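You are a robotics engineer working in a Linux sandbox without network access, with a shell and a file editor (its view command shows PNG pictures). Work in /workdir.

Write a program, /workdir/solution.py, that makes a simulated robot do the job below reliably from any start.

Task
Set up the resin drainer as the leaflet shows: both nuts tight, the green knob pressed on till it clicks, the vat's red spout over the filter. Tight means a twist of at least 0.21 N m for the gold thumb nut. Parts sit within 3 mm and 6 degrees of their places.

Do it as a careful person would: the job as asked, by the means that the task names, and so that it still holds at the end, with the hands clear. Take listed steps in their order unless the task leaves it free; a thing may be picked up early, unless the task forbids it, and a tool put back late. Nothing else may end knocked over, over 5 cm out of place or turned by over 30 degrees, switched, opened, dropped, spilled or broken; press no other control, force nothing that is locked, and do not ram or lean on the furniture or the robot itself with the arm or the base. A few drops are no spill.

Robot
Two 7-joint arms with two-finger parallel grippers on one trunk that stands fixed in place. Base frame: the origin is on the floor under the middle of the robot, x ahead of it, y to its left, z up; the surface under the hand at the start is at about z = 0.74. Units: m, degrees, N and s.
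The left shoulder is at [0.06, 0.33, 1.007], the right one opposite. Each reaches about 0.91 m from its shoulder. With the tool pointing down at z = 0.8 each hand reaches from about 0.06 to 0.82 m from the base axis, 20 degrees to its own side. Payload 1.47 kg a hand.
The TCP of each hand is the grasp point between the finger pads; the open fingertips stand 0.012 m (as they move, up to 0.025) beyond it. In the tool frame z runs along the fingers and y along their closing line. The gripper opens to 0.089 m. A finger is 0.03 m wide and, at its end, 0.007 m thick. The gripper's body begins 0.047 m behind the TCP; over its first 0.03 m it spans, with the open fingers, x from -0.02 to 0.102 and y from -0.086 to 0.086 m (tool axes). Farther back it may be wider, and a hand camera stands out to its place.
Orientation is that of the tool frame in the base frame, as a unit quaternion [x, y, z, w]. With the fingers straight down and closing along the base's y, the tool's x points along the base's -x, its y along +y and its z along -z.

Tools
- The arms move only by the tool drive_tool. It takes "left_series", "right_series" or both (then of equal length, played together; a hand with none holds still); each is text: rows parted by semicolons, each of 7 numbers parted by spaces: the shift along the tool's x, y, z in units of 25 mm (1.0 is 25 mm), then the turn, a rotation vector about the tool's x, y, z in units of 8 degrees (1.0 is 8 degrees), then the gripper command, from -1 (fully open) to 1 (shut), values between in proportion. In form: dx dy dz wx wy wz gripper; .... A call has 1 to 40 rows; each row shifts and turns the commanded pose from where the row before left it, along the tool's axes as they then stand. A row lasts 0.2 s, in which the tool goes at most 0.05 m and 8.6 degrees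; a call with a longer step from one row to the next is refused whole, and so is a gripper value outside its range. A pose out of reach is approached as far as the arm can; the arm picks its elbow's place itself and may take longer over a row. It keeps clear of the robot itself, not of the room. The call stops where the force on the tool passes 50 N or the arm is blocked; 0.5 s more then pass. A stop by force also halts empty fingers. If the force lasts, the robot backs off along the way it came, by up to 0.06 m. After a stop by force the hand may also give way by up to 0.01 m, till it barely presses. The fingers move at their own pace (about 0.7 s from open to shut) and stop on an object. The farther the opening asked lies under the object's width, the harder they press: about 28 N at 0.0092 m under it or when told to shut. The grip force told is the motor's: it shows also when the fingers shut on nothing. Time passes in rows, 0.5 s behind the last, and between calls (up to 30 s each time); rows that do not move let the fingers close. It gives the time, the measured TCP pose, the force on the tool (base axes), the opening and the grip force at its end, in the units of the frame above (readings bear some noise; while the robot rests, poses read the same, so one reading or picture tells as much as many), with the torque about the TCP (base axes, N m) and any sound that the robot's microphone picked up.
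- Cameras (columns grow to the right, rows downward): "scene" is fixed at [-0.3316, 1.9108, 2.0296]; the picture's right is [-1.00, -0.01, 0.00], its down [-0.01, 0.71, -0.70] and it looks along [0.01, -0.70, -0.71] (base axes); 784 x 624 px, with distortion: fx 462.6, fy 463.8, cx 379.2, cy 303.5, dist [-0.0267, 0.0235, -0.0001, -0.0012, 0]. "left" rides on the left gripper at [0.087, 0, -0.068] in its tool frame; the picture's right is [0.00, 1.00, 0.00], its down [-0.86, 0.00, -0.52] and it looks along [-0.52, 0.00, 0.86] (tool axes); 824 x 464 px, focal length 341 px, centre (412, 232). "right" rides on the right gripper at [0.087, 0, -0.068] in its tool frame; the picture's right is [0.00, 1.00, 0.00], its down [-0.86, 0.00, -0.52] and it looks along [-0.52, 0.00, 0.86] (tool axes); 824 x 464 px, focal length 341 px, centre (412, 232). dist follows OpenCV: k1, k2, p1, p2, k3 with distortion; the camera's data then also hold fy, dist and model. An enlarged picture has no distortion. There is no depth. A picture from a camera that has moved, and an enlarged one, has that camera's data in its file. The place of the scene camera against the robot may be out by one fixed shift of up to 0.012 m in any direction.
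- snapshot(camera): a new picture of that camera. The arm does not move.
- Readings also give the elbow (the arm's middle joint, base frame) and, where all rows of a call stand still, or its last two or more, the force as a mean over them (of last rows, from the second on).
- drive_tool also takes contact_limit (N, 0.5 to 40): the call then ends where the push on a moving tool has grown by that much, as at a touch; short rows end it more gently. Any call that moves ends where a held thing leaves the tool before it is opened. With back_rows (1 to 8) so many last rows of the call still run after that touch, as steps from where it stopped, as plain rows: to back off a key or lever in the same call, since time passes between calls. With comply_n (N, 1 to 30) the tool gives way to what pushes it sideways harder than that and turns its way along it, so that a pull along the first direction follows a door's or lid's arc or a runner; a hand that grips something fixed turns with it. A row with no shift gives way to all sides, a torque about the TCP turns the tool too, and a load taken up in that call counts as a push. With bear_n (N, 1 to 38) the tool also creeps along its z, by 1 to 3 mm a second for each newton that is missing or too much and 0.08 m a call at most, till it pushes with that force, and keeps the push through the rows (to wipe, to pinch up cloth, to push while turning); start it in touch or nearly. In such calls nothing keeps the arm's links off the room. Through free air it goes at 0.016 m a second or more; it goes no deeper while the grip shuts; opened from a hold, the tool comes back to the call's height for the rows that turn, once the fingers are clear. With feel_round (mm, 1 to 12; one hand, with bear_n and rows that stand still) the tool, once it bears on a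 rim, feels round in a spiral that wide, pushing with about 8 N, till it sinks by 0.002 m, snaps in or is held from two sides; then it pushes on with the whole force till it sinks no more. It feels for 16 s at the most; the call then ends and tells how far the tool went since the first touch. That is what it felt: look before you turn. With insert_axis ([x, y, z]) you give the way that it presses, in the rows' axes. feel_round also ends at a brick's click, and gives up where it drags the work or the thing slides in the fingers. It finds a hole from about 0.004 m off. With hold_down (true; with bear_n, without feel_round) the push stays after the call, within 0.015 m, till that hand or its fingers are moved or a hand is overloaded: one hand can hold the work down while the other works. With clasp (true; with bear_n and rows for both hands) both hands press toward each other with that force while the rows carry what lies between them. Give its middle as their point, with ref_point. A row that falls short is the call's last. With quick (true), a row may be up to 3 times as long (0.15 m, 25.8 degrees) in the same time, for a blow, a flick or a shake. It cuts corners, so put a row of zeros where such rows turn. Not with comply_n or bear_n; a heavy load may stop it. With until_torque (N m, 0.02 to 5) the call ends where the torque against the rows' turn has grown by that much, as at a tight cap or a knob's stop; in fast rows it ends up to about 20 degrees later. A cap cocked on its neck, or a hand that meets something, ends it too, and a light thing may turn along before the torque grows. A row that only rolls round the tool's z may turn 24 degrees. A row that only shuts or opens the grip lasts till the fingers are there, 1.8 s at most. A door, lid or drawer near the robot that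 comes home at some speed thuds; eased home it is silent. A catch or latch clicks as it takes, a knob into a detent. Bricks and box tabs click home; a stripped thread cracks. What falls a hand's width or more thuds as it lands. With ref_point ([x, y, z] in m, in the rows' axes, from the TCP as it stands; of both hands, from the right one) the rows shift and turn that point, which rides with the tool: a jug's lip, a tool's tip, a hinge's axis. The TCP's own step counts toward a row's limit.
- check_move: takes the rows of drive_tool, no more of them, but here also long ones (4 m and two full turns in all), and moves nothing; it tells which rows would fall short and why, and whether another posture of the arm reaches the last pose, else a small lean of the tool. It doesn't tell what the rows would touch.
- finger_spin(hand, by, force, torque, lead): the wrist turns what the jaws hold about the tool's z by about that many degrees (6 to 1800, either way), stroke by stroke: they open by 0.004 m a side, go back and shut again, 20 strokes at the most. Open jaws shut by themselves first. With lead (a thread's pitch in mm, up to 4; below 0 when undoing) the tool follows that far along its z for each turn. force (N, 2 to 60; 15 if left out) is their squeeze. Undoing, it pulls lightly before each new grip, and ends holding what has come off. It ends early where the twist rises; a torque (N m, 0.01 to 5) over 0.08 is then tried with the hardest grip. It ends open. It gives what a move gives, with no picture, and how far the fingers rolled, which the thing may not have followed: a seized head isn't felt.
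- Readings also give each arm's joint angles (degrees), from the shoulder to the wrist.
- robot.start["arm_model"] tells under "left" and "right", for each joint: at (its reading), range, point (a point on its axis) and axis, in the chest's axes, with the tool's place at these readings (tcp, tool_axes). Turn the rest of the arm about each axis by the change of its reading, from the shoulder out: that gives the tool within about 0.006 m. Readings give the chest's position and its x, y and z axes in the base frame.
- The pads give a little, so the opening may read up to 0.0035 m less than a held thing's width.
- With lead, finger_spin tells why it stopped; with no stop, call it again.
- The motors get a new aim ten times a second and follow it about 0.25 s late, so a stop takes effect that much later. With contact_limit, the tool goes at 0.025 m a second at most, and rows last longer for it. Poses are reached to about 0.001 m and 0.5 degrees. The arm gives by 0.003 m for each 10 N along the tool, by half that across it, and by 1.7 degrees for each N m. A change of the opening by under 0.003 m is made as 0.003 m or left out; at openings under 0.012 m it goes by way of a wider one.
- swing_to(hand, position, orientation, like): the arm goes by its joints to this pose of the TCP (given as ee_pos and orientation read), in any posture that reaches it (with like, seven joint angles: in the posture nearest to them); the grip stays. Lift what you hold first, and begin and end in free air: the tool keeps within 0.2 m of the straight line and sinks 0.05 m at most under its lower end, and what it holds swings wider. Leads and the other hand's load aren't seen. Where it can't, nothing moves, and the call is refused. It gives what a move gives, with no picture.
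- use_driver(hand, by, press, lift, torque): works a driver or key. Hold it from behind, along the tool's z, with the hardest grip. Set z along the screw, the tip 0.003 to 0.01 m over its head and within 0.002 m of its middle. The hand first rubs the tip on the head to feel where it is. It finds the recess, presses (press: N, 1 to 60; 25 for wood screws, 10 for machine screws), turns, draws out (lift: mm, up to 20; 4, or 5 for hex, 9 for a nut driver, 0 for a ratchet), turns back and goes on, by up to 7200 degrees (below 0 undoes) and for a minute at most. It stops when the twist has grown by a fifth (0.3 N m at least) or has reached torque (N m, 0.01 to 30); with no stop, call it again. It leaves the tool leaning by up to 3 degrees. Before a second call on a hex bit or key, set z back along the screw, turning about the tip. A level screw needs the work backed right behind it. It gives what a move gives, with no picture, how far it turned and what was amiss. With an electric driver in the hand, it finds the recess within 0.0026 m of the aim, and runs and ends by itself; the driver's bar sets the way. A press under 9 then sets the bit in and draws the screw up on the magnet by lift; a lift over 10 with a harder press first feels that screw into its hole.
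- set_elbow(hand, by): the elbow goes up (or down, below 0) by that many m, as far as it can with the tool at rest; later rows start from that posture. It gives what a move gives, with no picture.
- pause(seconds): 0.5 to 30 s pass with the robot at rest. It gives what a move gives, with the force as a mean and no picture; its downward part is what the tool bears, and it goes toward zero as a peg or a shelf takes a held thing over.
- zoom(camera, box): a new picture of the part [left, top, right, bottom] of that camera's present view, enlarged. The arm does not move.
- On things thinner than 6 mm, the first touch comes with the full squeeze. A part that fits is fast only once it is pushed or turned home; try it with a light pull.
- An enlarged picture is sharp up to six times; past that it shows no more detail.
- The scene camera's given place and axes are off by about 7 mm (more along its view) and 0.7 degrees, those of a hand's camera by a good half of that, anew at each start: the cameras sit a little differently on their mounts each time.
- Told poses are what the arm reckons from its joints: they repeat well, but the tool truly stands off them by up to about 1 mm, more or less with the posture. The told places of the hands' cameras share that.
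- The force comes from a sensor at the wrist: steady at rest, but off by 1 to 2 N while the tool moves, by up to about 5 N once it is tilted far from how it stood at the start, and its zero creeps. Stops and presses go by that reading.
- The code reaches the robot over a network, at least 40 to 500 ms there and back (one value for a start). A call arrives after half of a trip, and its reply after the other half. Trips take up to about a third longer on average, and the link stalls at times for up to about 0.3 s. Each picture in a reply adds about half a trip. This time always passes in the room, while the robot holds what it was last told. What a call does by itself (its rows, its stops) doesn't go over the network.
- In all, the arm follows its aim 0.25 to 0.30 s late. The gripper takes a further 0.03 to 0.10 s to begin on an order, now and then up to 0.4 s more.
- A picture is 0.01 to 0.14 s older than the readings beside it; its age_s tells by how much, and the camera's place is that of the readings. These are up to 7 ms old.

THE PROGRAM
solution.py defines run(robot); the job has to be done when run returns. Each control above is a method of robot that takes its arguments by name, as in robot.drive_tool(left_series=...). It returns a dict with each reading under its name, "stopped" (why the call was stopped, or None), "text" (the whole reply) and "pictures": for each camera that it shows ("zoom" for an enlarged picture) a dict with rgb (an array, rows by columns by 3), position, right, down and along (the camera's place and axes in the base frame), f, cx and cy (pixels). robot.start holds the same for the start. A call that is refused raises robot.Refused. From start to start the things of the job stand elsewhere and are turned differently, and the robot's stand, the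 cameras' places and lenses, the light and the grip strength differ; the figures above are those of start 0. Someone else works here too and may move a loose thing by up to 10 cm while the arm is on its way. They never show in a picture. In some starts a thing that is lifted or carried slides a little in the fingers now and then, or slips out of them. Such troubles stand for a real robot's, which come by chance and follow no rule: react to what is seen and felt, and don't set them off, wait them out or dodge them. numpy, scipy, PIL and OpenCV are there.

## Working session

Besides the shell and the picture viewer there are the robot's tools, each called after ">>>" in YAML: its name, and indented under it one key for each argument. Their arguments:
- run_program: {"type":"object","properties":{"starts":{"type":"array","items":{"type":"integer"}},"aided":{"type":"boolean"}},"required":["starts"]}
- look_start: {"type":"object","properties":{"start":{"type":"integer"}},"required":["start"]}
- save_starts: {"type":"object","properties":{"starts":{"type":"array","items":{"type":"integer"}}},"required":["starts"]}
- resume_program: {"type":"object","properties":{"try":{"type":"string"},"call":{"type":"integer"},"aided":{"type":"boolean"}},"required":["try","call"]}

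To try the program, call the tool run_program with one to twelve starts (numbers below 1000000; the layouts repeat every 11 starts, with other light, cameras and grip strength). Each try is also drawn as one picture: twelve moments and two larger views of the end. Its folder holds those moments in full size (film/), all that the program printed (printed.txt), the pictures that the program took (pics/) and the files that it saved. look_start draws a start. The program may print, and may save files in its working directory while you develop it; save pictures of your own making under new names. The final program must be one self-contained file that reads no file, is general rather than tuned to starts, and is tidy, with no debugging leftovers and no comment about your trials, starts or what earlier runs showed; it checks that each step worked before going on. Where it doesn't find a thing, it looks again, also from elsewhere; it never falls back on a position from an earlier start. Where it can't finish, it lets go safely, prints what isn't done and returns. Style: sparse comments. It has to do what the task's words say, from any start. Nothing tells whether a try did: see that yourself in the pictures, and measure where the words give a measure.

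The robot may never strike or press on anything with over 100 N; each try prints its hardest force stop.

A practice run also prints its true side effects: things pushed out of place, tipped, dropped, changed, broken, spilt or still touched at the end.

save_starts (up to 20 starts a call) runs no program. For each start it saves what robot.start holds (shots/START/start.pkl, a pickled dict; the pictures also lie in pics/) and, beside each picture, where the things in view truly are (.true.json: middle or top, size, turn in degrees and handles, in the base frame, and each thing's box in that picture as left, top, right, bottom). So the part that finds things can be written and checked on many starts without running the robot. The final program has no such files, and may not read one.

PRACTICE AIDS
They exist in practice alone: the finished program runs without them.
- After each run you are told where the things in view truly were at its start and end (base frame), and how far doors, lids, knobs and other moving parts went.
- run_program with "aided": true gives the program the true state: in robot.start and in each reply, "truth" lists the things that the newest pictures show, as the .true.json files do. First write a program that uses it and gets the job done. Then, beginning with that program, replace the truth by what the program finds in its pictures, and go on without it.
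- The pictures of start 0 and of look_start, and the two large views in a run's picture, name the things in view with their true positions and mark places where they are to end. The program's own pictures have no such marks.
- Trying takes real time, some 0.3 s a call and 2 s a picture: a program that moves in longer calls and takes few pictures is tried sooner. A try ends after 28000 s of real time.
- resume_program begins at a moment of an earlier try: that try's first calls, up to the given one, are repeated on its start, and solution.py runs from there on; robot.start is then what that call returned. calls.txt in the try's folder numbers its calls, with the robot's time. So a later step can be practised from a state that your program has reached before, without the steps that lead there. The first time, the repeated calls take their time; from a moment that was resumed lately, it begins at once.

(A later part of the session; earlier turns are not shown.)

```bash
cd /workdir; cat src/j_world.py
```

```text
# ---------------------------------------------------------------- what stands where

SEARCH_ORDER = ("leaflet", "cradle", "base", "block", "vat", "post1", "post2", "scraper", "funnel", "knob", "cap",
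                "filter", "spindle", "roll", "bottle", "nut1", "nut2")
STEADY, FLOORS = ("cap", "knob", "nut", "vat"), {None: 0, "base": 14, "block": 34}
IN_BLOCK = {"post": [mm(*at, 6) for at in BLOCK_HOLES], "scraper": [mm(104, -26, 6)]}


class World:
    """poses: the things that are not in a hand. on: what carries them. lost: where a missing thing last was."""

    def __init__(self):
        self.poses, self.on, self.lost, self.placed, self.fallen = {}, {}, {}, set(), set()
        self.low, self.high = np.array([0.22, -0.55]), np.array([1.015, 0.5])

    def room(self):
        """The bench, the walls behind and beside it, and space for what is not found yet."""
        solids = [box(840, 1700, 700, 740, (620, 0)), box(100, 2000, 0, 2000, (self.high[0] * 1000 + 50, 0)),
                  box(2000, 100, 0, 2000, (600, self.low[1] * 1000 - 50))]
        if "leaflet" not in self.poses:
            solids.append(box(300, 800, 700, 1020, (900, -400)))
        if not self.poses:
            solids.append(box(820, 1500, 700, 950, (620, 0)))
        return solids + [(pose @ at, size) for name, pose in self.lost.items()
                         if pose is not None and name not in self.fallen for at, size in part(name).solids]

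    def bodies(self, *without):
        return [(part(name).mesh, pose) for name, pose in self.poses.items() if name not in without]

    def loose(self):
        return [name for name in self.poses if name in SEATS and name not in self.placed]

    def seat(self, name):
        parent = SEATS[name].parent
        return (self.poses[parent] if parent in self.placed or parent == "base" else self.seat(parent)) @ SEATS[name].at

    def entry(self, name):
        """The pose to lower a part to, so that it meets the mouth of its seat."""
        seat, depth = self.seat(name), SEATS[name].depth
        if name == "vat":
            return seat @ mm(0, 3.5)
        if name == "cradle":
            a, b = (apply(self.poses[post], STUD[None])[0] for post in ("post1", "post2"))
            return shift(*(a + b)[:2] / 2, seat[2, 3]) @ rot_z(np.degrees(np.arctan2(*(b - a)[1::-1])))
        if kind(name) == "nut":
            return shift(*apply(self.poses["post" + name[-1]], STUD[None])[0, :2], seat[2, 3] + THREAD)
        return shift(*(seat @ shift(0, 0, depth))[:2, 3], seat[2, 3]) @ rot_z(heading(self.poses["base"]))

    def under(self, name):
        """What a part rests on, from the base up."""
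        if name == "base":
            return []
        posts = ["post1", "post2"] if name == "cradle" else ["post" + name[-1]] if kind(name) == "nut" else []
        return self.under(SEATS[name].parent)[:1 if kind(name) in ("nut", "vat") else 3] + [SEATS[name].parent] + posts

    def sits(self, name):
        off = inverse(self.seat(name)) @ self.poses[name]
        highest = 0.0035 + THREAD * (kind(name) == "nut")
        return np.linalg.norm(off[:2, 3]) < 0.005 and -0.004 < off[2, 3] < highest and lean(off) < 6

    def move(self, name, pose):
        change = pose @ inverse(self.poses[name])
        for rider in [rider for rider, carrier in self.on.items() if carrier == name]:
            self.move(rider, change @ self.poses[rider])
        self.poses[name] = pose

    def take(self, name):
        self.on.pop(name, None)
        self.placed.discard(name)
        return self.poses.pop(name, None)

    def lose(self, name, pose):
        for rider in [rider for rider, carrier in self.on.items() if carrier == name]:
            self.lose(rider, self.poses[rider])
        self.take(name)
        self.lost[name] = pose

    def swap(self, a, b):
        for table in (self.poses, self.on, self.lost):
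            table.update({{a: b, b: a}[name]: table.pop(name) for name in {a, b} if name in table})

    def measure_bench(self, views):
        green = cv2.morphologyEx((Ballot(views, ("bench",), {}).level(BENCH) > 0.3).astype(np.uint8),
                                 cv2.MORPH_OPEN, np.ones((3, 3), np.uint8))
        labels, stats = cv2.connectedComponentsWithStats(green)[1:3]
        top = labels == 1 + stats[1:, cv2.CC_STAT_AREA].argmax()
        rows, columns = np.flatnonzero(top.sum(1) > 30), np.flatnonzero(top.sum(0) > 30)
        self.low, self.high = (CORNER + np.array([rows[k], columns[k]]) * CELL for k in (0, -1))

    def judge(self, guess, views):
        """How well the fitted thing explains the pictures: about 1 if it is there, under 0.5 if not."""
        others = self.bodies(guess.name)
        own, bench, seen = tint(guess.name, guess.pose, views, others)
        if kind(guess.name) == "post":
            return guess.support() + 0.2 * (1 - bench)
        score = (guess.support() + 0.2) * min(1.0, 0.3 + 1.4 * own) * (1 - bench) * min(1.0, seen / 12)
        return score * (0.75 + 0.25 * spout_shows(guess.pose, views, others)) if guess.name == "vat" else score

    def overlaps(self, name, pose):
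        balls = skin_balls(name, pose)[:, None]
        return any((Obstacle(part(known).solids, at).gaps(balls) < -0.005).mean() > 0.1 for known, at in self.poses.items())

    def taken(self, name, pose):
        return any(kind(known) == kind(name) and apart(at, pose) < 0.015 for known, at in self.poses.items())

    def guesses(self, name, views, near):
        """Groups of places to try a thing at, the likeliest first: (what would carry it, handicap, guesses)."""
        thing, last = part(name), self.lost.get(name)
        parent = SEATS[name].parent if name in SEATS else None
        if last is not None and (parent in self.placed or parent == "base" and parent in self.poses):
            seats = shift(0, 0, np.linspace(0, THREAD, 3 if kind(name) == "nut" else 1)) @ self.seat(name)
            yield parent, 0.0, [Guess(name, seat, (2, 2, 2, 1.5, 1.5, 2), seat) for seat in seats]
        if kind(name) in IN_BLOCK and "block" in self.poses:
            places = [self.poses["block"] @ turn @ at for turn in rot_z([0, 180]) for at in IN_BLOCK[kind(name)]]
            yield "block", 0.0, [Guess(name, pose, (1.5, 1.5, 0, 1.5, 1.5, 2), pose) for pose in places]
        cells = CORNER + np.stack(np.mgrid[:CELLS[0], :CELLS[1]], -1) * CELL
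        allowed = ((cells > self.low + 0.01) & (cells < self.high - 0.01)).all(2)
        if near is not None:
            allowed &= np.linalg.norm(cells - near[:2], axis=2) < 0.16
        ballot, slack = Ballot(views, thing.colours, self.poses), max(6, 90 * thing.mesh.radius)
        for floor, height in FLOORS.items():
            if floor and not (name in self.fallen and floor in self.poses):
                continue
            within = allowed.copy()
            if floor:
                local = apply(inverse(self.poses[floor]), np.dstack([cells, np.zeros(CELLS)]))
                within &= (np.abs(local[..., :2]) < part(floor).solids[0][1][:2]).all(2)
            for k, rest in enumerate(thing.rests if within.any() else ()):
                places = [pose for score, pose in ballot.candidates(name, mm(z=height) @ rest, within, 8) if score > 0.1]
                if name == "vat":
                    places = [pose @ rot_z(turn) for pose in places[:3] for turn in (0, 180)]
                handicap = 0.0 if k == 0 else 0.03 if name in self.fallen else 0.3 if kind(name) in STEADY else 0.06
                yield None, handicap, [Guess(name, pose, (slack, slack, 0, 0, 0, 4), shift(*middle(name, pose)))
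                                       for pose in places]

    def find(self, name, views, near=None, enough=0.6):
        """Look for a thing anywhere on the bench, or round near. Notes its pose if it is found."""
        self.take(name)
        best, found, others = enough, None, self.bodies()
        for carrier, handicap, group in self.guesses(name, views, near):
            for guess in group:
                if best < 0.97 and (carrier or not self.overlaps(name, guess.pose)):
                    score = self.judge(fit(guess, views, others, 0.004), views) - handicap
                    if score > best and not (carrier and self.taken(name, guess.pose)):
                        best, found = score, (guess, carrier)
            if best > (0.97 if name in self.fallen else 0.85):
                break
        if not found:
            return 0.0
        guess, self.on[name] = found
        self.poses[name] = guess.pose
        if name in self.fallen and not self.on[name]:
            askew = fit(Guess(name, guess.pose, (3, 3, 3, 6, 6, 6), shift(*middle(name, guess.pose))), views, others)
            if askew.support() > guess.support() + 0.12:
                self.poses[name] = askew.pose
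        self.lost.pop(name, None)
        self.fallen.discard(name)
        if self.on[name] not in (None, "block") and self.sits(name):
            self.placed.add(name)
        return best

    def follow(self, name, views, keep=False):
        """Find a thing anew that may have left its place, and tell whether it has.

        With keep, it stays where it was unless it is seen better elsewhere."""
        old, carrier = self.poses[name], self.on.get(name)
        stays = Guess(name, old, (0, 0, 0, 0, 0, 0))
        stays.trace(views, self.bodies(name))
        score = self.judge(stays, views)
        if self.find(name, views, middle(name, old), max(0.8, score + 0.05)):
            new, self.poses[name] = self.poses[name], old
            moved = not alike_within(name, old, new, 0.006)
            self.move(name, new if moved else old)
            return moved
        if keep or score > 0.75:
            self.poses[name], self.on[name] = old, carrier
            return False
        self.lose(name, old)
        return True

    def refit(self, name, views, slack=None):
        """Fit a known thing anew. Tells how well it fits: 0 if it is not there, None if too little of it shows."""
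        pose, others = self.poses[name], self.bodies(name)
        if name in self.placed:
            pose = pose if slack or kind(name) in ("nut", "knob") else self.seat(name)
            guess = Guess(name, pose, slack or SEATS[name].play, pose)
        elif self.on.get(name) == "block":
            guess = Guess(name, pose, slack or (1, 1, 0, 1, 1, 1.5), pose)
        else:
            turn = min(4.0, 0.15 / part(name).mesh.radius)
            guess = Guess(name, pose, slack or (2.5, 2.5, 0, 0, 0, turn), shift(*middle(name, pose)))
        fit(guess, views, others)
        own, bench, seen = tint(name, guess.pose, views, others)
        if sum(len(outline.local) for outline in guess.outlines) < 25:
            return None
        support = guess.support()
        coloured = seen < 8 or kind(name) == "post" or (bench < 0.35 and (own > 0.25 or support > 0.7))
        if support < 0.33 or not coloured:
            return 0.0
        self.move(name, guess.pose)
        return support

    def gone(self, name, views):
        """Whether bare bench, or nothing of its bright colour, shows where the thing should be."""
        own, bench, seen = tint(name, self.poses[name], views, self.bodies(name))
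        return seen >= 15 and (own < 0.1 if name in BRIGHT else kind(name) != "post" and bench > 0.5)

    @staticmethod
    def finger_guess(views):
        """The open fingers, which stand out where the brightest of several pictures is taken."""
        first, brightest = views[0], np.max([view.rgb for view in views], axis=(0, 3))
        dark = np.percentile(brightest[380:], 15)
        flat = np.clip((brightest - dark) * 2 + 120, 120, 220).astype(np.uint8)
        view = View(dict(first.picture, rgb=np.dstack([flat] * 3)), first.lens, first.tool, WIDEST, first.arm[:0])
        view.screens = []
        for slack in (6, 3, 0.5):
            guess = fit(Guess("fingers", view.tool, (slack, slack, slack, 0, 0, 0), view.tool), [view], [], 0.003)
            view.lens.mount = inverse(view.told) @ view.tool @ inverse(guess.pose) @ view.camera
        guess = Guess("fingers", view.tool, (0.15, 0.15, 0.15, 0, 0, 0), view.tool)
        guess.trace([view], [])
        return guess

    def calibrate(self, views, fingers, names):
        """Fit a camera's mount to its own fingers and to the things that it saw from several sides."""
        guesses = [Guess(name, self.poses[name], (4, 4, 0, 0, 0, 2)) for name in names]
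        for reaches in ((0.005, 0.004, 0.003), (0.002, 0.002, 0.0015)):
            for guess in guesses:
                guess.trace(views, self.bodies(guess.name))
            settle(guesses + [fingers], reaches, [views[0].lens])

    def survey(self, views):
        groups = [[view for view in views if view.lens is lens] for lens in {view.lens: 0 for view in views}]
        fingers = [self.finger_guess(group) for group in groups]
        self.measure_bench(views)
        for names, enough in ((SEARCH_ORDER[:5], 0.3), (SEARCH_ORDER, 0.6)):
            for name in names:
                self.find(name, views, enough=0.3 if name == "leaflet" else enough)
            for group, guess in zip(groups, fingers):
                self.calibrate(group, guess, [name for name in SEARCH_ORDER[1:5] if name in self.poses])
        self.lost = {name: None for name in SEARCH_ORDER[1:] if name not in self.poses}
        for name in self.loose():
            if lean(self.poses[name]) > 10:
                self.lose(name, self.poses[name])
```

```bash
cd /workdir; cat src/a_math.py src/c_shape.py src/d_parts.py
```

```text
import cv2
import numpy as np
from scipy.sparse.csgraph import dijkstra
from scipy.spatial.transform import Rotation

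HANDS = ("left", "right")
X, Y, Z = np.eye(3)
BENCH = 0.74
WIDEST = 0.0888
EYE, GAZE = np.array([0.087, 0.0, -0.068]), np.array([-0.52, 0.0, 0.86])


class Trouble(Exception):
    """A step went wrong; the caller looks again and retries."""


class Moved(Trouble):
    """Something is not where the plan had it."""


def other(hand):
    return HANDS[hand == "left"]


# ---------------------------------------------------------------- frames

def spin(i, j, degrees):
    a = np.radians(np.asarray(degrees, float))
    m = np.zeros(a.shape + (4, 4))
    m[...] = np.eye(4)
    m[..., i, i] = m[..., j, j] = np.cos(a)
    m[..., j, i] = np.sin(a)
    m[..., i, j] = -np.sin(a)
    return m


def rot_x(degrees):
    return spin(1, 2, degrees)


def rot_y(degrees):
    return spin(2, 0, degrees)


def rot_z(degrees):
    return spin(0, 1, degrees)


def shift(x=0.0, y=0.0, z=0.0):
    x, y, z = np.broadcast_arrays(x, y, z)
    m = np.zeros(x.shape + (4, 4))
    m[...] = np.eye(4)
    m[..., 0, 3], m[..., 1, 3], m[..., 2, 3] = x, y, z
    return m


def frame(position, axes):
    m = np.eye(4)
    m[:3, :3], m[:3, 3] = axes, position
    return m


def twist(v):
    return frame(v[:3], Rotation.from_rotvec(v[3:]).as_matrix())


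def inverse(m):
    return np.linalg.inv(m)


def apply(m, points):
    return points @ np.swapaxes(m[..., :3, :3], -1, -2) + m[..., None, :3, 3]


def unit(v):
    return v / np.maximum(np.linalg.norm(v, axis=-1, keepdims=True), 1e-12)


def wrap(degrees, period=360.0):
    return (degrees + period / 2) % period - period / 2


def heading(m):
    return np.degrees(np.arctan2(m[1, 0], m[0, 0]))


def lean(m):
    return np.degrees(np.arccos(np.clip(m[2, 2], -1, 1)))


def turn_between(a, b):
    return Rotation.from_matrix(a[:3, :3].T @ b[:3, :3]).as_rotvec()


def apart(a, b):
    return np.linalg.norm(a[:3, 3] - b[:3, 3])


def blend(a, b, s):
    turned = a[:3, :3] @ Rotation.from_rotvec(turn_between(a, b) * s).as_matrix()
    return frame(a[:3, 3] * (1 - s) + b[:3, 3] * s, turned)


def hand_down(yaw=0.0, pitch=0.0):
    """Tool pointing down, its camera facing toward yaw; pitch lifts the fingers that way."""
    return rot_z(yaw) @ rot_y(180.0 - np.asarray(pitch, float))


# ---------------------------------------------------------------- shapes (built in mm, kept in m)

def loop(outline, z):
    outline = np.asarray(outline, float)
    return np.column_stack([outline, np.full(len(outline), z)])


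def oblong(dx, dy):
    return np.array([[1, 1], [-1, 1], [-1, -1], [1, -1]]) * [dx / 2, dy / 2]


def lathe(*profile, at=(0, 0), sides=36):
    """Surface through (radius, z) points, listed outward and upward from the underside."""
    a = np.arange(sides) * 2 * np.pi / sides
    return np.array([loop(r * np.column_stack([np.cos(a), np.sin(a)]) + at, z) for r, z in profile])


def stack(*profile, at=(0, 0)):
    """The same through (dx, dy, z) rectangles."""
    return np.array([loop(oblong(dx, dy) + at, z) for dx, dy, z in profile])


def bar(*profile, facets=3):
    """The same through (dx, dy, corner radius, z) rectangles with rounded or cut corners."""
    a = np.radians(np.arange(4)[:, None] * 90 + np.linspace(0, 90, facets + 1))
    arcs = np.stack([np.cos(a), np.sin(a)], -1)
    return np.array([loop((oblong(dx - 2 * r, dy - 2 * r)[:, None] + r * arcs).reshape(-1, 2), z)
                     for dx, dy, r, z in profile])


def prism(outline, low, high):
    middle = np.zeros_like(outline, float) + np.mean(outline, axis=0)
    return np.array([loop(middle, low), loop(outline, low), loop(outline, high), loop(middle, high)])


def brick(dx, dy, low, high, at=(0, 0)):
    return prism(oblong(dx, dy) + at, low, high)


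def slab(outline_yz, x, thickness):
    return np.roll(prism(np.array(outline_yz, float), x - thickness / 2, x + thickness / 2), 1, axis=2)


class Mesh:
    """Triangles to hide things with, and the edges that may show in a picture."""

    def __init__(self, *pieces):
        triangles, edges, sides = [], [], []
        for a in pieces:
            a = a / 1000.0
            b = np.roll(a, -1, axis=1)
            normal = unit(np.cross(b[1:] - a[:-1], a[1:] - b[:-1]))
            triangles += [np.stack([a[:-1], b[:-1], b[1:]], 2), np.stack([a[:-1], b[1:], a[1:]], 2)]
            edges += [np.stack([a[1:-1], b[1:-1]], 2), np.stack([a[:-1], a[1:]], 2)]
            sides += [np.stack([normal[:-1], normal[1:]], 2), np.stack([np.roll(normal, 1, axis=1), normal], 2)]
        triangles, self.edges, self.sides = (np.concatenate([v.reshape(-1, *v.shape[2:]) for v in group])
                                             for group in (triangles, edges, sides))
        normals = np.cross(triangles[:, 1] - triangles[:, 0], triangles[:, 2] - triangles[:, 0])
        areas = np.linalg.norm(normals, axis=1)
        self.triangles, self.normals, self.areas = triangles[areas > 1e-9], unit(normals[areas > 1e-9]), areas[areas > 1e-9]
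        self.sharp = (self.sides[:, 0] * self.sides[:, 1]).sum(1) < 0.75
        self.points = np.unique(self.triangles.reshape(-1, 3).round(5), axis=0)
        self.middle = (self.points.min(0) + self.points.max(0)) / 2
        self.radius = np.linalg.norm(self.points - self.middle, axis=1).max()

    def facing(self, eye):
        """Triangles that face the eye and edges that show to it."""
        front = ((eye - self.edges[:, :1]) * self.sides).sum(2) > 0
        shown = (front[:, 0] != front[:, 1]) | (self.sharp & front[:, 0])
        return self.triangles[((eye - self.triangles[:, 0]) * self.normals).sum(1) > 0], np.flatnonzero(shown)

    def scatter(self, count):
        """Points spread evenly over the surface, and their normals."""
        k = np.arange(count) + 0.5
        i = np.searchsorted(np.cumsum(self.areas) / self.areas.sum(), k / count)
        u, v = np.sqrt(k * 0.7548777 % 1)[:, None], (k * 0.5698403 % 1)[:, None]
        t = self.triangles[i]
        return t[:, 0] * (1 - u) + t[:, 1] * u * (1 - v) + t[:, 2] * u * v, self.normals[i]


class Wire(Mesh):
    """Bare lines, for an outline that is always seen from the same place."""

    def __init__(self, *lines):
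        super().__init__(*[np.array([line, line], float) + [[[0, 0, 0]], [[0.1, 0, 0]]] for line in lines])
        self.edges = np.concatenate([np.stack([line[:-1], line[1:]], 1) for line in lines]) / 1000

    def facing(self, eye):
        return self.triangles[:0], np.arange(len(self.edges))


def fingertip(opening):
    """How far the fingertips stand beyond the TCP."""
    return 0.055 * np.sqrt(1 - ((opening - 0.018) / 0.11) ** 2) - 0.030


def finger_mesh(opening, grow=0.0):
    w, tip, pieces = opening * 500, fingertip(opening) * 1000, []
    for s in (1, -1):
        pieces += [brick(30 + 2 * grow, 7 + 2 * grow, tip - 42, tip + grow, (0, s * (w + 3.5))),
                   brick(30 + 2 * grow, 14 + 2 * grow, tip - 42, tip - 10 + grow, (0, s * (w + 7))),
                   brick(30 + 2 * grow, 28 + 2 * grow, tip - 64, tip - 42 + grow, (0, s * (w + 11)))]
    return Mesh(*pieces)


# ---------------------------------------------------------------- the kit

def box(dx, dy, low, high, at=(0, 0), corner=0.0, under=np.eye(4)):
    """A solid to keep clear of: (pose, half sizes and corner radius)."""
    return (under @ shift(at[0] / 1000, at[1] / 1000, (low + high) / 2000),
            np.array([dx / 2, dy / 2, (high - low) / 2, corner]) / 1000)


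def drum(radius, low, high, at=(0, 0)):
    return box(2 * radius, 2 * radius, low, high, at, radius)


def mm(x=0.0, y=0.0, z=0.0):
    return shift(x / 1000, y / 1000, z / 1000)


class Grip:
    """A way to hold a part: the tool's pose in the part's frame once the fingers are shut on it."""

    def __init__(self, width, low, tilt, cost=0.0, at=np.eye(4), beyond=18.0):
        self.width, self.tilt = width / 1000, tilt
        self.wide, self.loose = min(self.width + 0.016, WIDEST), min(self.width + 0.01, WIDEST)
        self.cost = cost + abs(tilt) / 30 + max(tilt, 0) / 90
        sin = np.sin(np.radians(tilt))
        tips = mm(beyond * sin, 0, low + 15 * abs(sin)) @ hand_down(0, tilt)
        self.pose = at @ tips @ shift(0, 0, -fingertip(self.width))


def grips(width, low, tilts, cost=0.0, **place):
    return [Grip(width, low, tilt, cost, **place) for tilt in tilts]


def shallow(width, low):
    """Grips that reach only just past the axis, for a part that lies on its side or stands far off."""
    return grips(width, low, (45, -45, 55, -55, 65, -65), 1.0, beyond=3)


class Part:
    """symmetry: how many turns about z look alike. rests: its poses on the bench, upright first."""

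    def __init__(self, colours, pieces, solids, symmetry=1, holds=(), rests=()):
        mesh = (Mesh if solids else Wire)(*pieces)
        self.colours, self.mesh, self.solids = colours, mesh, solids
        self.symmetry, self.grips = symmetry, list(holds)
        self.round = symmetry > 4
        self.rests = [np.eye(4)]
        for turn in rests:
            x, y, _ = turn[:3, :3] @ mesh.middle
            self.rests.append(shift(-x, -y, -apply(turn, mesh.points)[:, 2].min()) @ turn)
        self.skin, self.facing = mesh.scatter(160)


def hole(radius, z, at):
    return lathe((radius + 0.5, z), (radius, z), (radius, z - 3), at=at)


def socket(dx, dy, inner_x, inner_y, top, at):
    return stack((0, 0, 14), (dx, dy, 14), (dx, dy, top), (inner_x, inner_y, top), (inner_x, inner_y, 14), at=at)


def ring(outer, inner, top, at):
    return lathe((0, 14), (outer, 14), (outer, top), (inner, top), (inner, 14), at=at)


SLOT, PEG, BOTTLE_RING, SPINDLE_RING = (-118, -40), (-66, -56), (0, -40), (100, -40)
SOCKETS = ((-92, 40), (92, 40))
BLOCK_HOLES = ((-85, 45), (-20, 45))
RAMP = mm(0, -60.0, 9.4) @ rot_x(25)
TUBE = lathe((17.4, 0), (28.8, 0), (28.8, 110), (17.4, 110), (17.4, 0))
ROUND = 24
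BRIGHT = ("cap", "scraper", "funnel", "filter", "knob", "cradle")
TILTS = (0, 15, -15, 30, -30, 45, -45, -55, 65, -65, -78, 90, -90)
MILD, STEEP = TILTS[:7], (65, -65, 90, -90)
ON_SIDE, HEAD_DOWN = rot_y(-90), rot_y(180)

PARTS = {
    "base": Part(
        ("grey", "black"),
        [stack((0, 0, 0), (280, 160, 0), (280, 160, 11.5), (279.3, 159.3, 12.8), (277.5, 157.5, 13.7), (275, 155, 14),
               (0, 0, 14)),
         socket(16, 62, 4.7, 51.3, 41.6, SLOT), lathe((0, 14), (13, 14), (13, 22.8), (0, 22.8), at=PEG),
         ring(32, 29, 26, BOTTLE_RING), ring(30.1, 16.3, 30, SPINDLE_RING),
         *[socket(32, 32, 20.7, 20.7, 35.6, at) for at in SOCKETS]],
        [box(280, 160, 0, 14), box(16, 62, 12, 42, SLOT), drum(13, 12, 23, PEG), drum(32, 12, 26, BOTTLE_RING),
         drum(30, 12, 30, SPINDLE_RING), *[box(32, 32, 12, 36, at) for at in SOCKETS]]),
    "block": Part(
        ("wood", "cream"),
        [brick(250, 150, 0, 34), hole(28, 34, (15, -38)), hole(10.4, 34, (-80, -38)), hole(17, 34, (45, 45))],
        [box(250, 150, 0, 34)]),
    "scraper": Part(
        ("orange", "red"),
        [stack((0, 0, 0), (4, 49.5, 0), (4, 49.5, 36.6), (4, 20.6, 56.3), (0, 0, 56.3)),
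         bar((0, 0, 0, 56.3), (9.4, 18.2, 1, 56.3), (12.4, 21.2, 2.5, 58.3), (12.4, 21.2, 2.5, 121.8),
             (10.9, 19.7, 2, 123.2), (8.4, 17.2, 1, 123.8), (0, 0, 0, 123.8))],
        [box(4, 50, 0, 54), box(12, 21, 54, 124)], 2,
        grips(12.6, 84, TILTS, at=rot_z(90)) + grips(21.2, 84, MILD, 1.5)
        + grips(21.2, 64, (45, -45, 65, -65, 90, -90), 1.5, beyond=-8), [rot_y(-92)]),
    "cap": Part(
        ("red", "pink"), [lathe((0, 16), (14.2, 16), (14.2, 0), (16.5, 0), (16.5, 18.2), (0, 18.2))],
        [drum(16.5, 0, 18.2)], ROUND, grips(33, 3.5, TILTS) + shallow(33, 2), [ON_SIDE, HEAD_DOWN]),
    "spindle": Part(
        ("wood",), [lathe((0, 0), (16, 0), (16, 127.8), (13.1, 132), (6, 132), (6, 140.6), (4.5, 143), (0, 143))],
        [drum(16, 0, 132), drum(6, 132, 143)], ROUND,
        grips(32, 88, TILTS, beyond=12) + shallow(32, 72) + grips(32, 58, STEEP, 1, beyond=7), [ON_SIDE]),
    "bottle": Part(
        ("black", "white"), [lathe((0, 0), (27.1, 0), (27.1, 69.6), (13.6, 79.8), (13.6, 100), (10.1, 100), (10.1, 60))],
        [drum(27, 0, 72), drum(20, 72, 78), drum(13.5, 78, 100)], ROUND,
        grips(54, 42, TILTS) + grips(27, 82, TILTS, 0.8) + shallow(27, 81), [ON_SIDE]),
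    "funnel": Part(
        ("blue",),
        [lathe((0, 0), (9.4, 0), (9.4, 17.8), (15, 17.8), (15, 20.9), (11.7, 20.9), (30, 45), (30, 55), (27.6, 55),
               (27.6, 46), (8, 21))],
        [drum(9, 0, 18), drum(15, 18, 27), drum(21, 27, 34), drum(26, 34, 40), drum(30, 40, 55)], ROUND,
        grips(60, 38, TILTS) + shallow(60, 33) + grips(30, -10, (65, -65), 1, beyond=5), [rot_y(-65), HEAD_DOWN]),
    "roll": Part(
        ("white",), [TUBE], [drum(29, 0, 110)], ROUND,
        grips(58, 72, TILTS) + grips(58, 42, STEEP, 1) + shallow(58, 72), [ON_SIDE]),
    "pinched roll": Part(("white",), [TUBE * [1, 0.93, 1]], [drum(29, 0, 110)], ROUND),
    "knob": Part(
        ("lime",), [lathe((0, 11), (6.2, 11), (6.2, 0), (21, 0), (21, 10.8), (19, 16), (10, 18), (0, 18.7))],
        [drum(21, 0, 18)], ROUND, grips(42, 3, TILTS) + shallow(42, 2), [HEAD_DOWN, ON_SIDE]),
    "filter": Part(
        ("pink",),
        [lathe((0, 0), (10, 0), (24, 18), (27, 18), (27, 27), (30.1, 27), (30.1, 38.2), (24.2, 38.2), (24.2, 18.5),
               (0, 5))],
        [drum(18, 0, 10), drum(27, 10, 27), drum(30, 27, 38)], ROUND,
        grips(60, 29, TILTS) + shallow(60, 24), [rot_y(-47), HEAD_DOWN]),
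    "post": Part(
        ("wood", "grey", "black"),
        [brick(19.4, 19.4, 0, 161.7), lathe((0, 161.7), (3.8, 161.7), (3.8, 183), (0, 183), sides=18)],
        [box(20, 20, 0, 162), drum(4, 162, 184)], 4,
        grips(20, 126, TILTS, beyond=7) + grips(20, 85, (45, -45, *STEEP), 1, beyond=-4), [ON_SIDE]),
    "cradle": Part(
        ("yellow",),
        [brick(214, 36, 0, 7.6)] + [piece for s in (1, -1) for piece in (
            hole(4.7, 7.6, (s * 92, 0)), brick(4.8, 26.8, 7.6, 55, (s * 49.5, 0)),
            slab([(-60, 0), (45, 0), (45, 58.3), (-60, 9.4)], s * 28.5, 13),
            slab([(-74, 0), (-60, 0), (-60, 9.4), (-65.9, 22), (-74, 18.7)], s * 28.5, 13))],
        [box(214, 36, 0, 8)] + [solid for s in (1, -1) for solid in (
            box(5, 27, 0, 55, (s * 49.5, 0)), box(13, 14, 0, 22, (s * 28.5, -67)),
            box(13, 35, 0, 25, (s * 28.5, -42.5)), box(13, 35, 0, 42, (s * 28.5, -7.5)),
            box(13, 35, 0, 58, (s * 28.5, 27.5)))], 1,
        [grip for s in (1, -1) for width, low, x, y, cost in (
            (70, 14, 0, 32, 0), (70, 4, 0, -35, 1), (13, 22, 28.5, 32, 1.5), (13, 22, -28.5, 32, 1.5))
         for grip in grips(width, low, -s * np.sign(y) * np.array([0, 15, 30, 45, 55]), cost,
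                           at=mm(x, y) @ rot_z(90 * s), beyond=0)]
        + [grip for yaw in (0, 180) for grip in grips(36, 2.5, (0,), 1.0, at=rot_z(yaw))]),
    "nut": Part(
        ("wood", "yellow", "orange"), [lathe((4, 0), (8.4, 0), (8.4, 4.6), (13.8, 4.6), (13.8, 14.5), (4, 14.5), (4, 0))],
        [drum(14, 0, 14)], ROUND, grips(27.3, 5, TILTS) + shallow(27.3, 2), [ON_SIDE]),
    "vat": Part(
        ("black", "grey"),
        [stack((0, 0, 0), (91.8, 140, 0), (91.8, 140, 27.7), (68.2, 116.2, 27.7), (68.2, 116.2, 3.3), (0, 0, 3.3)),
         brick(26, 13, 15, 17.6, (0, -76.5))],
        [box(92, 140, 0, 3.3), box(26, 13, 12, 22, (0, -76.5))]
        + [solid for s in (1, -1) for solid in (box(12, 140, 0, 27, (s * 40, 0)), box(92, 12, 0, 27, (0, s * 64)))], 1,
        [grip for yaw in (0, 180) for grip in grips(12, 7, MILD, 0.5, at=mm(0, 64) @ rot_z(yaw), beyond=12)]
        + [grip for yaw in (90, 270) for s in (1, -1) for y, cost in ((30, 0.2), (0, 0), (-30, 0.2)) for grip in grips(
            12, 7, (0, 25, -25, 45, -45, 55, -55), cost, at=mm(s * 40, y) @ rot_z(yaw), beyond=0)],
        [HEAD_DOWN]),
    "leaflet": Part(
        ("white",), [slab([(-100, 2), (-98, 2), (50, 260), (48, 260)], 0, 421)],
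        [box(430, 20, 0, 308, under=mm(0, -97) @ rot_x(-29.5)), box(430, 200, 0, 25), box(430, 130, 0, 140, (0, 35))]),
    "fingers": Part(
        ("black",),
        [np.array(line) * [1, s, 1] for s in (1, -1) for line in (
            [(-14.4, 44.45, -25), (-14.4, 44.45, 10.9), (13, 44.45, 10.9)],
            [(14.25, 47, 11.4), (14.25, 52.4, 11.4), (14.25, 52.4, 0)], [(12.2, 55.2, -4), (12.2, 55.2, -23)])], []),
}


class Seat:
    """A part's place on its parent, how deep it goes in (mm), and its play there (mm and degrees)."""

    def __init__(self, parent, at, depth, play):
        self.parent, self.at, self.depth, self.play = parent, at, depth / 1000, play


SEATS = {
    "cap": Seat("base", mm(*PEG, 14), 9, (1, 1, 0.5, 0.5, 0.5, 0)),
    "scraper": Seat("base", mm(*SLOT, 14), 28, (0.5, 0.7, 0.5, 1.5, 1.5, 1)),
    "bottle": Seat("base", mm(*BOTTLE_RING, 14), 12, (1, 1, 0, 0, 0, 0)),
    "spindle": Seat("base", mm(*SPINDLE_RING, 14), 16, (0.4, 0.4, 0, 0.6, 0.6, 0)),
    "funnel": Seat("bottle", mm(z=82), 18, (1, 1, 0.3, 0.7, 0.7, 0)),
    "roll": Seat("spindle", mm(z=16), 127, (1, 1, 0.3, 0.4, 0.4, 0)),
    "filter": Seat("funnel", mm(z=28), 27, (0.7, 0.7, 0.3, 0.7, 0.7, 0)),
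    "knob": Seat("spindle", mm(z=132.2), 11, (1, 1, 0.5, 0, 0, 0)),
    "post1": Seat("base", mm(*SOCKETS[0], 14), 22, (0.3, 0.3, 0, 0.8, 0.8, 1.2)),
    "post2": Seat("base", mm(*SOCKETS[1], 14), 22, (0.3, 0.3, 0, 0.8, 0.8, 1.2)),
    "cradle": Seat("base", mm(0, 40, 176), 21, (2, 2, 0.5, 0.8, 0.3, 1.2)),
    "nut1": Seat("cradle", mm(-92, 0, 7.7), 14, (1, 1, 0.5, 0, 0, 0)),
    "nut2": Seat("cradle", mm(92, 0, 7.7), 14, (1, 1, 0.5, 0, 0, 0)),
    "vat": Seat("cradle", RAMP @ mm(0, 70, 0), 25, (1, 2, 0.4, 0.4, 0.4, 1)),
}
STUD, THREAD, LEAD, SPOUT = np.array([0, 0, 0.183]), 0.008, 0.00125, np.array([0, -0.0765, 0.018])


def kind(name):
    return name.rstrip("12")


def part(name):
    return PARTS[kind(name)]


def alike(name, pose):
    """All poses of the thing that come to the same."""
    count = part(name).symmetry
    return pose @ rot_z(np.arange(count) * 360 / count)


def alike_within(name, a, b, distance):
    """Whether two poses of the thing differ by less than distance at every point."""
    skin = part(name).skin
    return np.linalg.norm(apply(alike(name, a), skin) - apply(b, skin), axis=2).max(1).min() < distance


def middle(name, pose):
    return apply(pose, part(name).mesh.middle[None])[0]


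def skin_balls(name, pose):
    return np.column_stack([apply(pose, part(name).skin), np.full(len(part(name).skin), 0.002)])
```

```bash
cd /workdir; cat src/e_view.py src/i_fit.py
```

```text
# ---------------------------------------------------------------- pictures and edge fitting

# Each colour is a stretch in (log R/G, log B/G), counted from the bench's green.
HUES = {"bench": ((-0.08, -0.04), (0.05, 0.04)), "blue": ((0.08, 0.38), (-0.2, 0.9)),
        "lime": ((-0.05, -0.38), (-0.12, -0.9)), "pink": ((0.58, 0.24), (0.95, 0.38)),
        "red": ((0.88, 0.11), (1.5, 0.05)), "orange": ((0.8, -0.1), (0.95, -0.7)),
        "yellow": ((0.5, -0.4), (0.48, -1.2)), "wood": ((0.44, -0.07), (0.58, -0.2)),
        "grey": ((0.26, 0.2), (0.4, 0.08)), "cream": ((0.33, 0.04), (0.38, -0.04))}


def hue_table():
    grid = np.stack(np.meshgrid(*[np.arange(-100, 100) / 50] * 2, indexing="ij"), -1)
    likeness = {}
    for name, ends in HUES.items():
        a, b = np.array(ends)
        share = np.clip((grid - a) @ (b - a) / ((b - a) ** 2).sum(), 0, 1)[..., None]
        likeness[name] = np.exp(-np.linalg.norm(grid - a - share * (b - a), axis=-1) / 0.03)
    total = sum(likeness.values())
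    return {name: (value / total).astype(np.float32).ravel() for name, value in likeness.items()}


HUE_TABLE = hue_table()


class Lens:
    """What is learnt about a hand camera: how it truly sits, and how it renders the bench."""

    def __init__(self):
        self.mount, self.green = np.eye(4), None


class View:
    """One picture of a hand camera."""

    def __init__(self, picture, lens, tool, opening, arm):
        self.lens, self.tool, self.arm = lens, tool, arm
        self.told = frame(picture["position"], Rotation.from_matrix(np.column_stack(
            [picture["right"], picture["down"], picture["along"]])).as_matrix())
        self.f, self.centre = picture["f"], np.array([picture["cx"], picture["cy"]]) - 0.5
        self.picture, self.rgb = picture, picture["rgb"]
        self.size = np.array(self.rgb.shape[1::-1])
        smooth = cv2.GaussianBlur(self.rgb.astype(np.float32), (0, 0), 0.8)
        tone = np.sqrt(smooth + 8.0)
        self.tone = 2.0 * tone - 1.3 * tone.mean(2, keepdims=True)
        self.screens = [(finger_mesh(opening, 1.5), tool)]
        logs = np.log(cv2.GaussianBlur(smooth, (0, 0), 0.8) + 6.0)
        if lens.green is None:
            uv = self.project(np.mgrid[0.25:1:40j, -0.45:0.45:40j, BENCH:BENCH:1j].reshape(3, -1).T)[0]
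            seen = logs[tuple(uv[self.inside(uv)].astype(int).T[::-1])]
            greenness = seen[:, 1] - seen[:, 0]
            lens.green = np.median(seen[greenness > np.percentile(greenness, 50)], axis=0)
        logs -= lens.green
        cell = np.clip((logs[..., ::2] - logs[..., 1:2]) * 50 + 100.5, 0, 199).astype(np.uint16)
        self.hue, self.light = cell[..., 0] * 200 + cell[..., 1], logs[..., 1].astype(np.float16)

    @property
    def camera(self):
        return self.told @ self.lens.mount

    def colour(self, names, where=...):
        """How much each pixel looks like one of the colours."""
        hue, light = self.hue[where], self.light[where].astype(np.float32)
        likeness = [HUE_TABLE[name][hue] for name in names if name in HUES]
        if "black" in names:
            likeness.append(np.clip((-0.55 - light) / 0.2, 0, 1) * (1 - HUE_TABLE["bench"][hue]))
        if "white" in names:
            likeness.append(np.clip((light + 0.25) / 0.2, 0, 1) * HUE_TABLE["grey"][hue] + HUE_TABLE["cream"][hue])
        return np.minimum(sum(likeness), 1)

    def project(self, points):
        camera = self.camera
        local = (points - camera[:3, 3]) @ camera[:3, :3]
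        return self.f * local[..., :2] / np.maximum(local[..., 2:], 1e-3) + self.centre, local[..., 2]

    def inside(self, uv, border=0):
        return ((uv >= border) & (uv <= self.size - 1 - border)).all(-1)

    def faces(self, mesh, pose):
        uv, depth = self.project(apply(pose, mesh.points))
        return (depth > 0.03).any() and (uv.max(0) > 0).all() and (uv.min(0) < self.size).all()

    def eye(self, pose):
        return (inverse(pose) @ self.camera)[:3, 3]

    def shaded(self, points, balls):
        """Which points (rows) lie behind which balls (columns)."""
        eye = self.camera[:3, 3]
        rays, centres = points - eye, balls[:, :3] - eye
        along = unit(rays) @ centres.T
        return (((centres ** 2).sum(1) - along ** 2 < balls[:, 3] ** 2) & (along > -balls[:, 3])
                & (along - balls[:, 3] < np.linalg.norm(rays, axis=1)[:, None]))

    def hidden(self, points, bodies):
        """Which points lie behind the robot or one of the (mesh, pose) bodies."""
        uv, depth = self.project(points)
        out, bodies = self.shaded(points, self.arm).any(1), self.screens + bodies
        bounds = np.array([[*apply(pose, mesh.middle[None])[0], mesh.radius] for mesh, pose in bodies])
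        for k in np.flatnonzero(self.shaded(points, bounds).any(0)):
            mesh, pose = bodies[k]
            t, z = self.project(apply(pose, mesh.facing(self.eye(pose))[0]))
            t, z = t[z.min(1) > 0.005], z[z.min(1) > 0.005]
            if not len(t):
                continue
            near = np.flatnonzero(~out & ((uv >= t.min((0, 1))) & (uv <= t.max((0, 1)))).all(1))
            corners = np.concatenate([t, np.ones((len(t), 3, 1))], 2)
            flat = np.abs(np.linalg.det(corners)) < 1e-3
            if not len(near) or flat.all():
                continue
            weights = np.linalg.inv(corners[~flat]).transpose(2, 1, 0).astype(np.float32)
            w = np.column_stack([uv[near], np.ones(len(near))]).astype(np.float32) @ weights
            i, j = np.nonzero(w.min(0) >= 0)
            surface = 1 / (w[:, i, j].T / z[~flat][j]).sum(1)
            out[near[i[surface < depth[near[i]] - 0.002]]] = True
        return out

    def cover(self, bodies, balls=()):
        """A mask of the bodies and balls, a little wide."""
        mask = np.zeros(self.hue.shape, np.uint8)
        for mesh, pose in bodies:
            t, z = self.project(apply(pose, mesh.facing(self.eye(pose))[0]))
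            for corners in t[z.min(1) > 0.005].round().astype(np.int32):
                cv2.fillConvexPoly(mask, corners, 1)
        for ball in balls:
            uv, depth = self.project(ball[:3])
            if depth > ball[3]:
                cv2.circle(mask, (int(uv[0]), int(uv[1])), int(1.2 * self.f * ball[3] / depth), 1, -1)
        return cv2.dilate(mask, np.ones((7, 7), np.uint8)).astype(np.float32)

    def plan(self, image, z, corner, cell, shape):
        """The image as it lies on the level z: rows along x, columns along y."""
        camera = self.camera
        lens = np.array([[self.f, 0, self.centre[0]], [0, self.f, self.centre[1]], [0, 0, 1]])
        warp = lens @ camera[:3, :3].T @ np.column_stack([Y * cell, X * cell, [*corner, z] - camera[:3, 3]])
        ahead = warp[2, 0] * np.arange(shape[1]) + warp[2, 1] * np.arange(shape[0])[:, None] + warp[2, 2] > 0.03
        flat = cv2.warpPerspective(image, warp, shape[::-1], flags=cv2.INTER_LINEAR | cv2.WARP_INVERSE_MAP)
        return flat * ahead[..., None]

    def sample(self, image, uv):
        uv = uv.astype(np.float32)
        return cv2.remap(image, uv[..., 0], uv[..., 1], cv2.INTER_LINEAR, borderMode=cv2.BORDER_REPLICATE)


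class Outline:
    """Points on the edges that a body shows in a view, and the contrast met across each.

    With colours, an edge counts only if one of them lies beside it."""

    def __init__(self, view, mesh, pose, others, count=900, colours=()):
        self.view, self.colours = view, colours
        shown = mesh.facing(view.eye(pose))[1]
        uv, depth = view.project(apply(pose, mesh.edges[shown]))
        length = np.linalg.norm(uv[:, 1] - uv[:, 0], axis=1) * (depth.min(1) > 0.03)
        total = np.concatenate([[0], np.cumsum(length)])
        marks = np.arange(1.0, total[-1], max(3.0, total[-1] / 8000))
        k = np.searchsorted(total, marks) - 1
        share = ((marks - total[k]) / length[k])[:, None]
        local = mesh.edges[shown[k], 0] * (1 - share) + mesh.edges[shown[k], 1] * share
        world = apply(pose, local)
        keep = np.flatnonzero(view.inside(view.project(world)[0], 4))
        keep = keep[::len(keep) // count + 1]
        keep = keep[~view.hidden(world[keep], [(mesh, pose), *others])]
        self.local, self.along = local[keep], unit(uv[k[keep], 1] - uv[k[keep], 0])
        self.across = self.along[:, ::-1] * [1, -1]

    def scan(self, pose, reach):
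        """Read the contrast up to reach (m) to both sides of the edges at this pose."""
        view, camera = self.view, self.view.camera
        self.world = apply(pose, self.local)
        uv, depth = view.project(self.world)
        self.scale = view.f / np.maximum(depth, 0.03)
        self.pixels = int(np.clip(reach * np.median(self.scale), 3, 70))
        steps = np.arange(-self.pixels - 1, self.pixels + 2)[:, None]
        line = uv[:, None] + steps * self.across[:, None]
        profile = sum(view.sample(view.tone, line + s * self.along[:, None]) for s in (-1.5, 0, 1.5)) / 3
        self.contrast = np.linalg.norm(profile[:, 2:] - profile[:, :-2], axis=2) * view.inside(line[:, 1:-1], 1)
        if self.colours and len(line):
            where = np.clip(line[:, 1:-1] + 0.5, 0, view.size - 1).astype(int)
            own = cv2.dilate(view.colour(self.colours, (where[..., 1], where[..., 0])), np.ones((1, 5), np.uint8))
            self.contrast *= np.clip(1 + own - np.median(own.max(1)), 0.02, 1)
        tilt = -(self.across * (uv - view.centre)).sum(1) / view.f
        self.slope = np.column_stack([self.across, tilt]) @ camera[:3, :3].T * self.scale[:, None]

    def jacobian(self, origin):
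        """Pixels across each edge per shift and turn of the body about origin."""
        return np.hstack([self.slope, np.cross(self.world - origin, self.slope)])

    def merit(self):
        """How much of an edge there is at each offset."""
        c = self.contrast
        ridge = c - 0.7 * cv2.blur(c, (9, 1))
        return np.sqrt(np.clip(ridge / 1.2, 0, 1)).astype(np.float32)

    def nearest(self):
        """Offset (pixels) of the best edge near each point, and a weight for it."""
        c, rows = self.contrast, np.arange(len(self.contrast))
        offsets = np.arange(1, c.shape[1] - 1) - self.pixels
        peak = (c[:, 1:-1] >= c[:, :-2]) & (c[:, 1:-1] > c[:, 2:])
        score = peak * np.sqrt(c[:, 1:-1]) * np.exp(-(offsets / self.pixels) ** 2)
        k = score.argmax(1)
        a, b, d = c[rows, k], c[rows, k + 1], c[rows, k + 2]
        found = offsets[k] + np.clip(0.5 * (a - d) / np.minimum(a - 2 * b + d, -1e-6), -0.5, 0.5)
        return found, np.clip((b - 0.2) / 0.5, 0, 1) * peak[rows, k]


# ---------------------------------------------------------------- fitting shapes to pictures

UNITS = np.array([0.001] * 3 + [np.pi / 180] * 3)


class Guess:
    """A thing's pose and its slack: mm along, then degrees about, the axes of a frame."""

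    def __init__(self, name, pose, slack, about=None):
        self.name, self.part, self.pose = name, part(name), pose
        about = shift(*pose[:3, 3]) if about is None else about
        self.origin, self.moved = about[:3, 3].copy(), np.zeros(6)
        self.basis = np.kron(np.eye(2), about[:3, :3]) * slack * UNITS
        if self.part.round:
            axis = pose[:3, 2]
            if np.linalg.norm(np.cross(axis, self.origin - pose[:3, 3])) < 0.005:
                self.basis[3:] -= np.outer(axis, axis) @ self.basis[3:]
        self.outlines = []

    def nudge(self, step):
        move = self.basis @ step
        self.pose = shift(*self.origin) @ twist(move) @ shift(*-self.origin) @ self.pose
        self.origin, self.moved = self.origin + move[:3], self.moved + step

    def trace(self, views, others):
        mesh, colours = self.part.mesh, self.part.colours * (self.name in BRIGHT)
        outlines = (Outline(view, mesh, self.pose, others, colours=colours) for view in views if view.faces(mesh, self.pose))
        self.outlines = [outline for outline in outlines if len(outline.local) >= 8]

    def search(self):
        """Try a grid over the three freedoms that show most, and go to where the edges lie best."""
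        if not self.outlines:
            return
        lever = np.hstack([np.ones(3), np.full(3, 0.7 * self.part.mesh.radius)])
        for outline in self.outlines:
            outline.scan(self.pose, 3 * np.linalg.norm(self.basis * lever[:, None], 2))
        slopes = [outline.jacobian(self.origin) @ self.basis for outline in self.outlines]
        stacked = np.concatenate(slopes)
        gains, ways = np.linalg.svd(stacked / np.sqrt(len(stacked)), full_matrices=False)[1:]
        pitch = max(1.0, (np.prod(np.maximum(5 * gains[:3], 1.5)) / 6000) ** (1 / 3))
        ticks = [np.arange(-int(2.5 * gain / pitch), int(2.5 * gain / pitch) + 1) * pitch / max(gain, 1e-6)
                 for gain in gains[:3]]
        steps = np.stack(np.meshgrid(*ticks), -1).reshape(-1, 3) @ ways[:3]
        total, skip = np.zeros(len(steps)), len(stacked) // 900 + 1
        for outline, slope in zip(self.outlines, slopes):
            merit = cv2.GaussianBlur(outline.merit()[::skip], (9, 1), 0.6 * pitch)
            at = np.clip(steps @ slope[::skip].T + outline.pixels + 0.5, 0, 2 * outline.pixels).astype(np.int32)
            total += merit[np.arange(len(merit)), at].sum(1)
        self.nudge(steps[(total * skip / len(stacked) - 0.004 * ((steps + self.moved) ** 2).sum(1)).argmax()])

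    def edges(self):
        """For each outline point: how far off the nearest edge lies (1 is the tolerance), and its weight."""
        found = [np.zeros((2, 0))]
        for outline in self.outlines:
            outline.scan(self.pose, 0.002)
            offset, weight = outline.nearest()
            found.append([np.abs(offset) / (1.0 + 0.0006 * outline.scale), weight])
        return np.hstack(found)

    def support(self):
        """The share of the visible outline that lies on edges."""
        off, weight = self.edges()
        return weight[off < 1].sum() / max(len(off), 1)

    def evidence(self):
        """Outline points that lie on edges, less those that don't: for choosing between poses."""
        off, weight = self.edges()
        return (weight * np.exp(-1.5 * off ** 2) - 0.4).sum()


def settle(guesses, reaches, lenses=()):
    """Least squares on the edges, for the guesses and for the mounts of the lenses."""
    mount_slack = np.array([4, 4, 4, 0.5, 0.5, 0.5]) * UNITS
    size = 6 * (len(guesses) + len(lenses))
    for reach in reaches:
        rows, offsets, weights, noises = [np.zeros((0, size))], [[]], [[]], [[]]
        for k, guess in enumerate(guesses):
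            for outline in guess.outlines:
                outline.scan(guess.pose, reach)
                offset, weight = outline.nearest()
                row = np.zeros((len(offset), size // 6, 6))
                row[:, k] = outline.jacobian(guess.origin) @ guess.basis
                if outline.view.lens in lenses:
                    camera = outline.view.camera
                    row[:, len(guesses) + lenses.index(outline.view.lens)] = (
                        -outline.jacobian(camera[:3, 3]) @ np.kron(np.eye(2), camera[:3, :3]) * mount_slack)
                rows.append(row.reshape(-1, size))
                offsets.append(offset)
                weights.append(weight * min(0.5, np.sqrt(12 / len(offset))))
                noises.append(np.hypot(0.4, max(0.0003, reach / 8) * outline.scale))
        rows, offsets, weights, noises = (np.concatenate(v) for v in (rows, offsets, weights, noises))
        rows, offsets = rows / noises[:, None], offsets / noises
        moved = np.concatenate([guess.moved for guess in guesses] + [
            np.concatenate([lens.mount[:3, 3], turn_between(np.eye(4), lens.mount)]) / mount_slack for lens in lenses])
        step = np.zeros(size)
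        for _ in range(4):
            weighted = rows.T * (weights / (1 + (offsets - rows @ step) ** 2 / 3) ** 1.5)
            step = np.linalg.solve(weighted @ rows + np.eye(size), weighted @ offsets - moved)
        for k, guess in enumerate(guesses):
            guess.nudge(step[6 * k:6 * k + 6])
        for lens, change in zip(lenses, step.reshape(-1, 6)[len(guesses):]):
            lens.mount = lens.mount @ twist(change * mount_slack)


def fit(guess, views, others, first=0.002):
    guess.trace(views, others)
    guess.search()
    guess.trace(views, others)
    settle([guess], (first, 0.002, 0.0015))
    return guess


def tint(name, pose, views, others):
    """Of the thing's visible surface: the shares in its own colours and in the bench's, and its size in points."""
    thing, own, bench = part(name), [], []
    for view in views:
        points = apply(pose, thing.skin[((view.eye(pose) - thing.skin) * thing.facing).sum(1) > 0.3 * np.linalg.norm(view.eye(pose))])
        uv, depth = view.project(points)
        uv = uv[view.inside(uv, 1) & (depth > 0.03) & ~view.hidden(points, others)]
        where = tuple(uv.round().astype(int).T[::-1])
        own.append(view.colour(thing.colours, where))
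        bench.append(view.colour(("bench",), where))
    own, bench = np.concatenate(own), np.concatenate(bench)
    return (own.mean(), bench.mean(), len(own)) if len(own) else (0.0, 0.0, 0)


def spout_shows(pose, views, others):
    """Whether there is red where the vat, lying so, has its spout: from 0 to 1."""
    points = apply(pose, SPOUT + np.mgrid[-0.009:0.009:5j, -0.003:0.003:3j, 0:0:1j].reshape(3, -1).T)
    red = [0.0]
    for view in views:
        uv = view.project(points)[0]
        uv = uv[view.inside(uv, 1) & ~view.hidden(points, others + [(PARTS["vat"].mesh, pose)])]
        if len(uv) > 5:
            red.append(view.colour(("red", "pink", "orange"), tuple(uv.round().astype(int).T[::-1])).mean())
    return min(1.0, 2 * max(red))


# ---------------------------------------------------------------- finding things by their colour

CORNER, CELL, CELLS = np.array([0.1, -0.9]), 0.005, (210, 360)


class Ballot:
    """The pictures' votes on where in space a colour is, known things left out."""

    def __init__(self, views, colours, known):
        self.views, self.sheets = views, []
        for view in views:
            valid = 1 - view.cover(view.screens, view.arm)
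            for name, pose in known.items():
                if view.faces(part(name).mesh, pose):
                    cover = view.cover([(part(name).mesh, pose)])
                    valid *= 1 - cover * (1 if name == "leaflet" else view.colour(part(name).colours))
            vote = 0.65 * view.colour(colours) + 0.35 * (1 - view.colour(("bench",))) * (colours != ("bench",))
            self.sheets.append(np.dstack([vote * valid, valid]))

    def level(self, z):
        votes = sum(view.plan(sheet, z, CORNER, CELL, CELLS) for view, sheet in zip(self.views, self.sheets))
        return (votes[..., 0] / (votes[..., 1] + 0.4)).astype(np.float32)

    def candidates(self, name, rest, allowed, count):
        """The places where the thing's shape, resting so, holds most votes: (score, pose)."""
        thing = part(name)
        points = apply(rest, thing.mesh.points)
        low, high = points[:, 2].min(), points[:, 2].max()
        layers = int(np.clip((high - low) / 0.012, 2, 5))
        heights = low + (np.arange(layers) + 0.5) / layers * (high - low)
        half = int(np.hypot(*points[:, :2].T).max() / CELL) + 5
        grid = np.mgrid[-half:half + 1, -half:half + 1].reshape(2, -1).T * CELL
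        solid = Obstacle(thing.solids, rest)
        gaps = np.array([solid.gaps(np.column_stack([grid, np.full(len(grid), z), np.zeros(len(grid))])[:, None])
                         for z in heights]).reshape(layers, 2 * half + 1, -1)
        body = (gaps < 0.001).astype(np.float32)
        around = cv2.floodFill((gaps.min(0) < 0.004).astype(np.uint8), None, (0, 0), 2)[1] == 2
        halo = around & (gaps.min(0) < 0.018)
        kernels = (body / body.sum() - halo / halo.sum() / layers).astype(np.float32)
        levels = [self.level(BENCH + z) for z in heights]
        upright = abs(rest[2, 2]) > 0.999
        yaws = [0] if thing.round and upright else np.arange(0, 360, 7.5 if half > 20 else 15)
        scores = np.array([allowed * sum(
            cv2.filter2D(level, -1, cv2.warpAffine(kernel, cv2.getRotationMatrix2D((half, half), yaw, 1), kernel.shape))
            for level, kernel in zip(levels, kernels)) for yaw in yaws])
        found = []
        for _ in range(count):
            k, i, j = np.unravel_index(scores.argmax(), scores.shape)
            found.append((scores[k, i, j], shift(*CORNER + np.array([i, j]) * CELL, BENCH) @ rot_z(yaws[k]) @ rest))
            near = max(4, half // 3)
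            scores[np.abs(wrap(np.array(yaws) - yaws[k])) < 50, max(i - near, 0):i + near, max(j - near, 0):j + near] = 0
        return found
```

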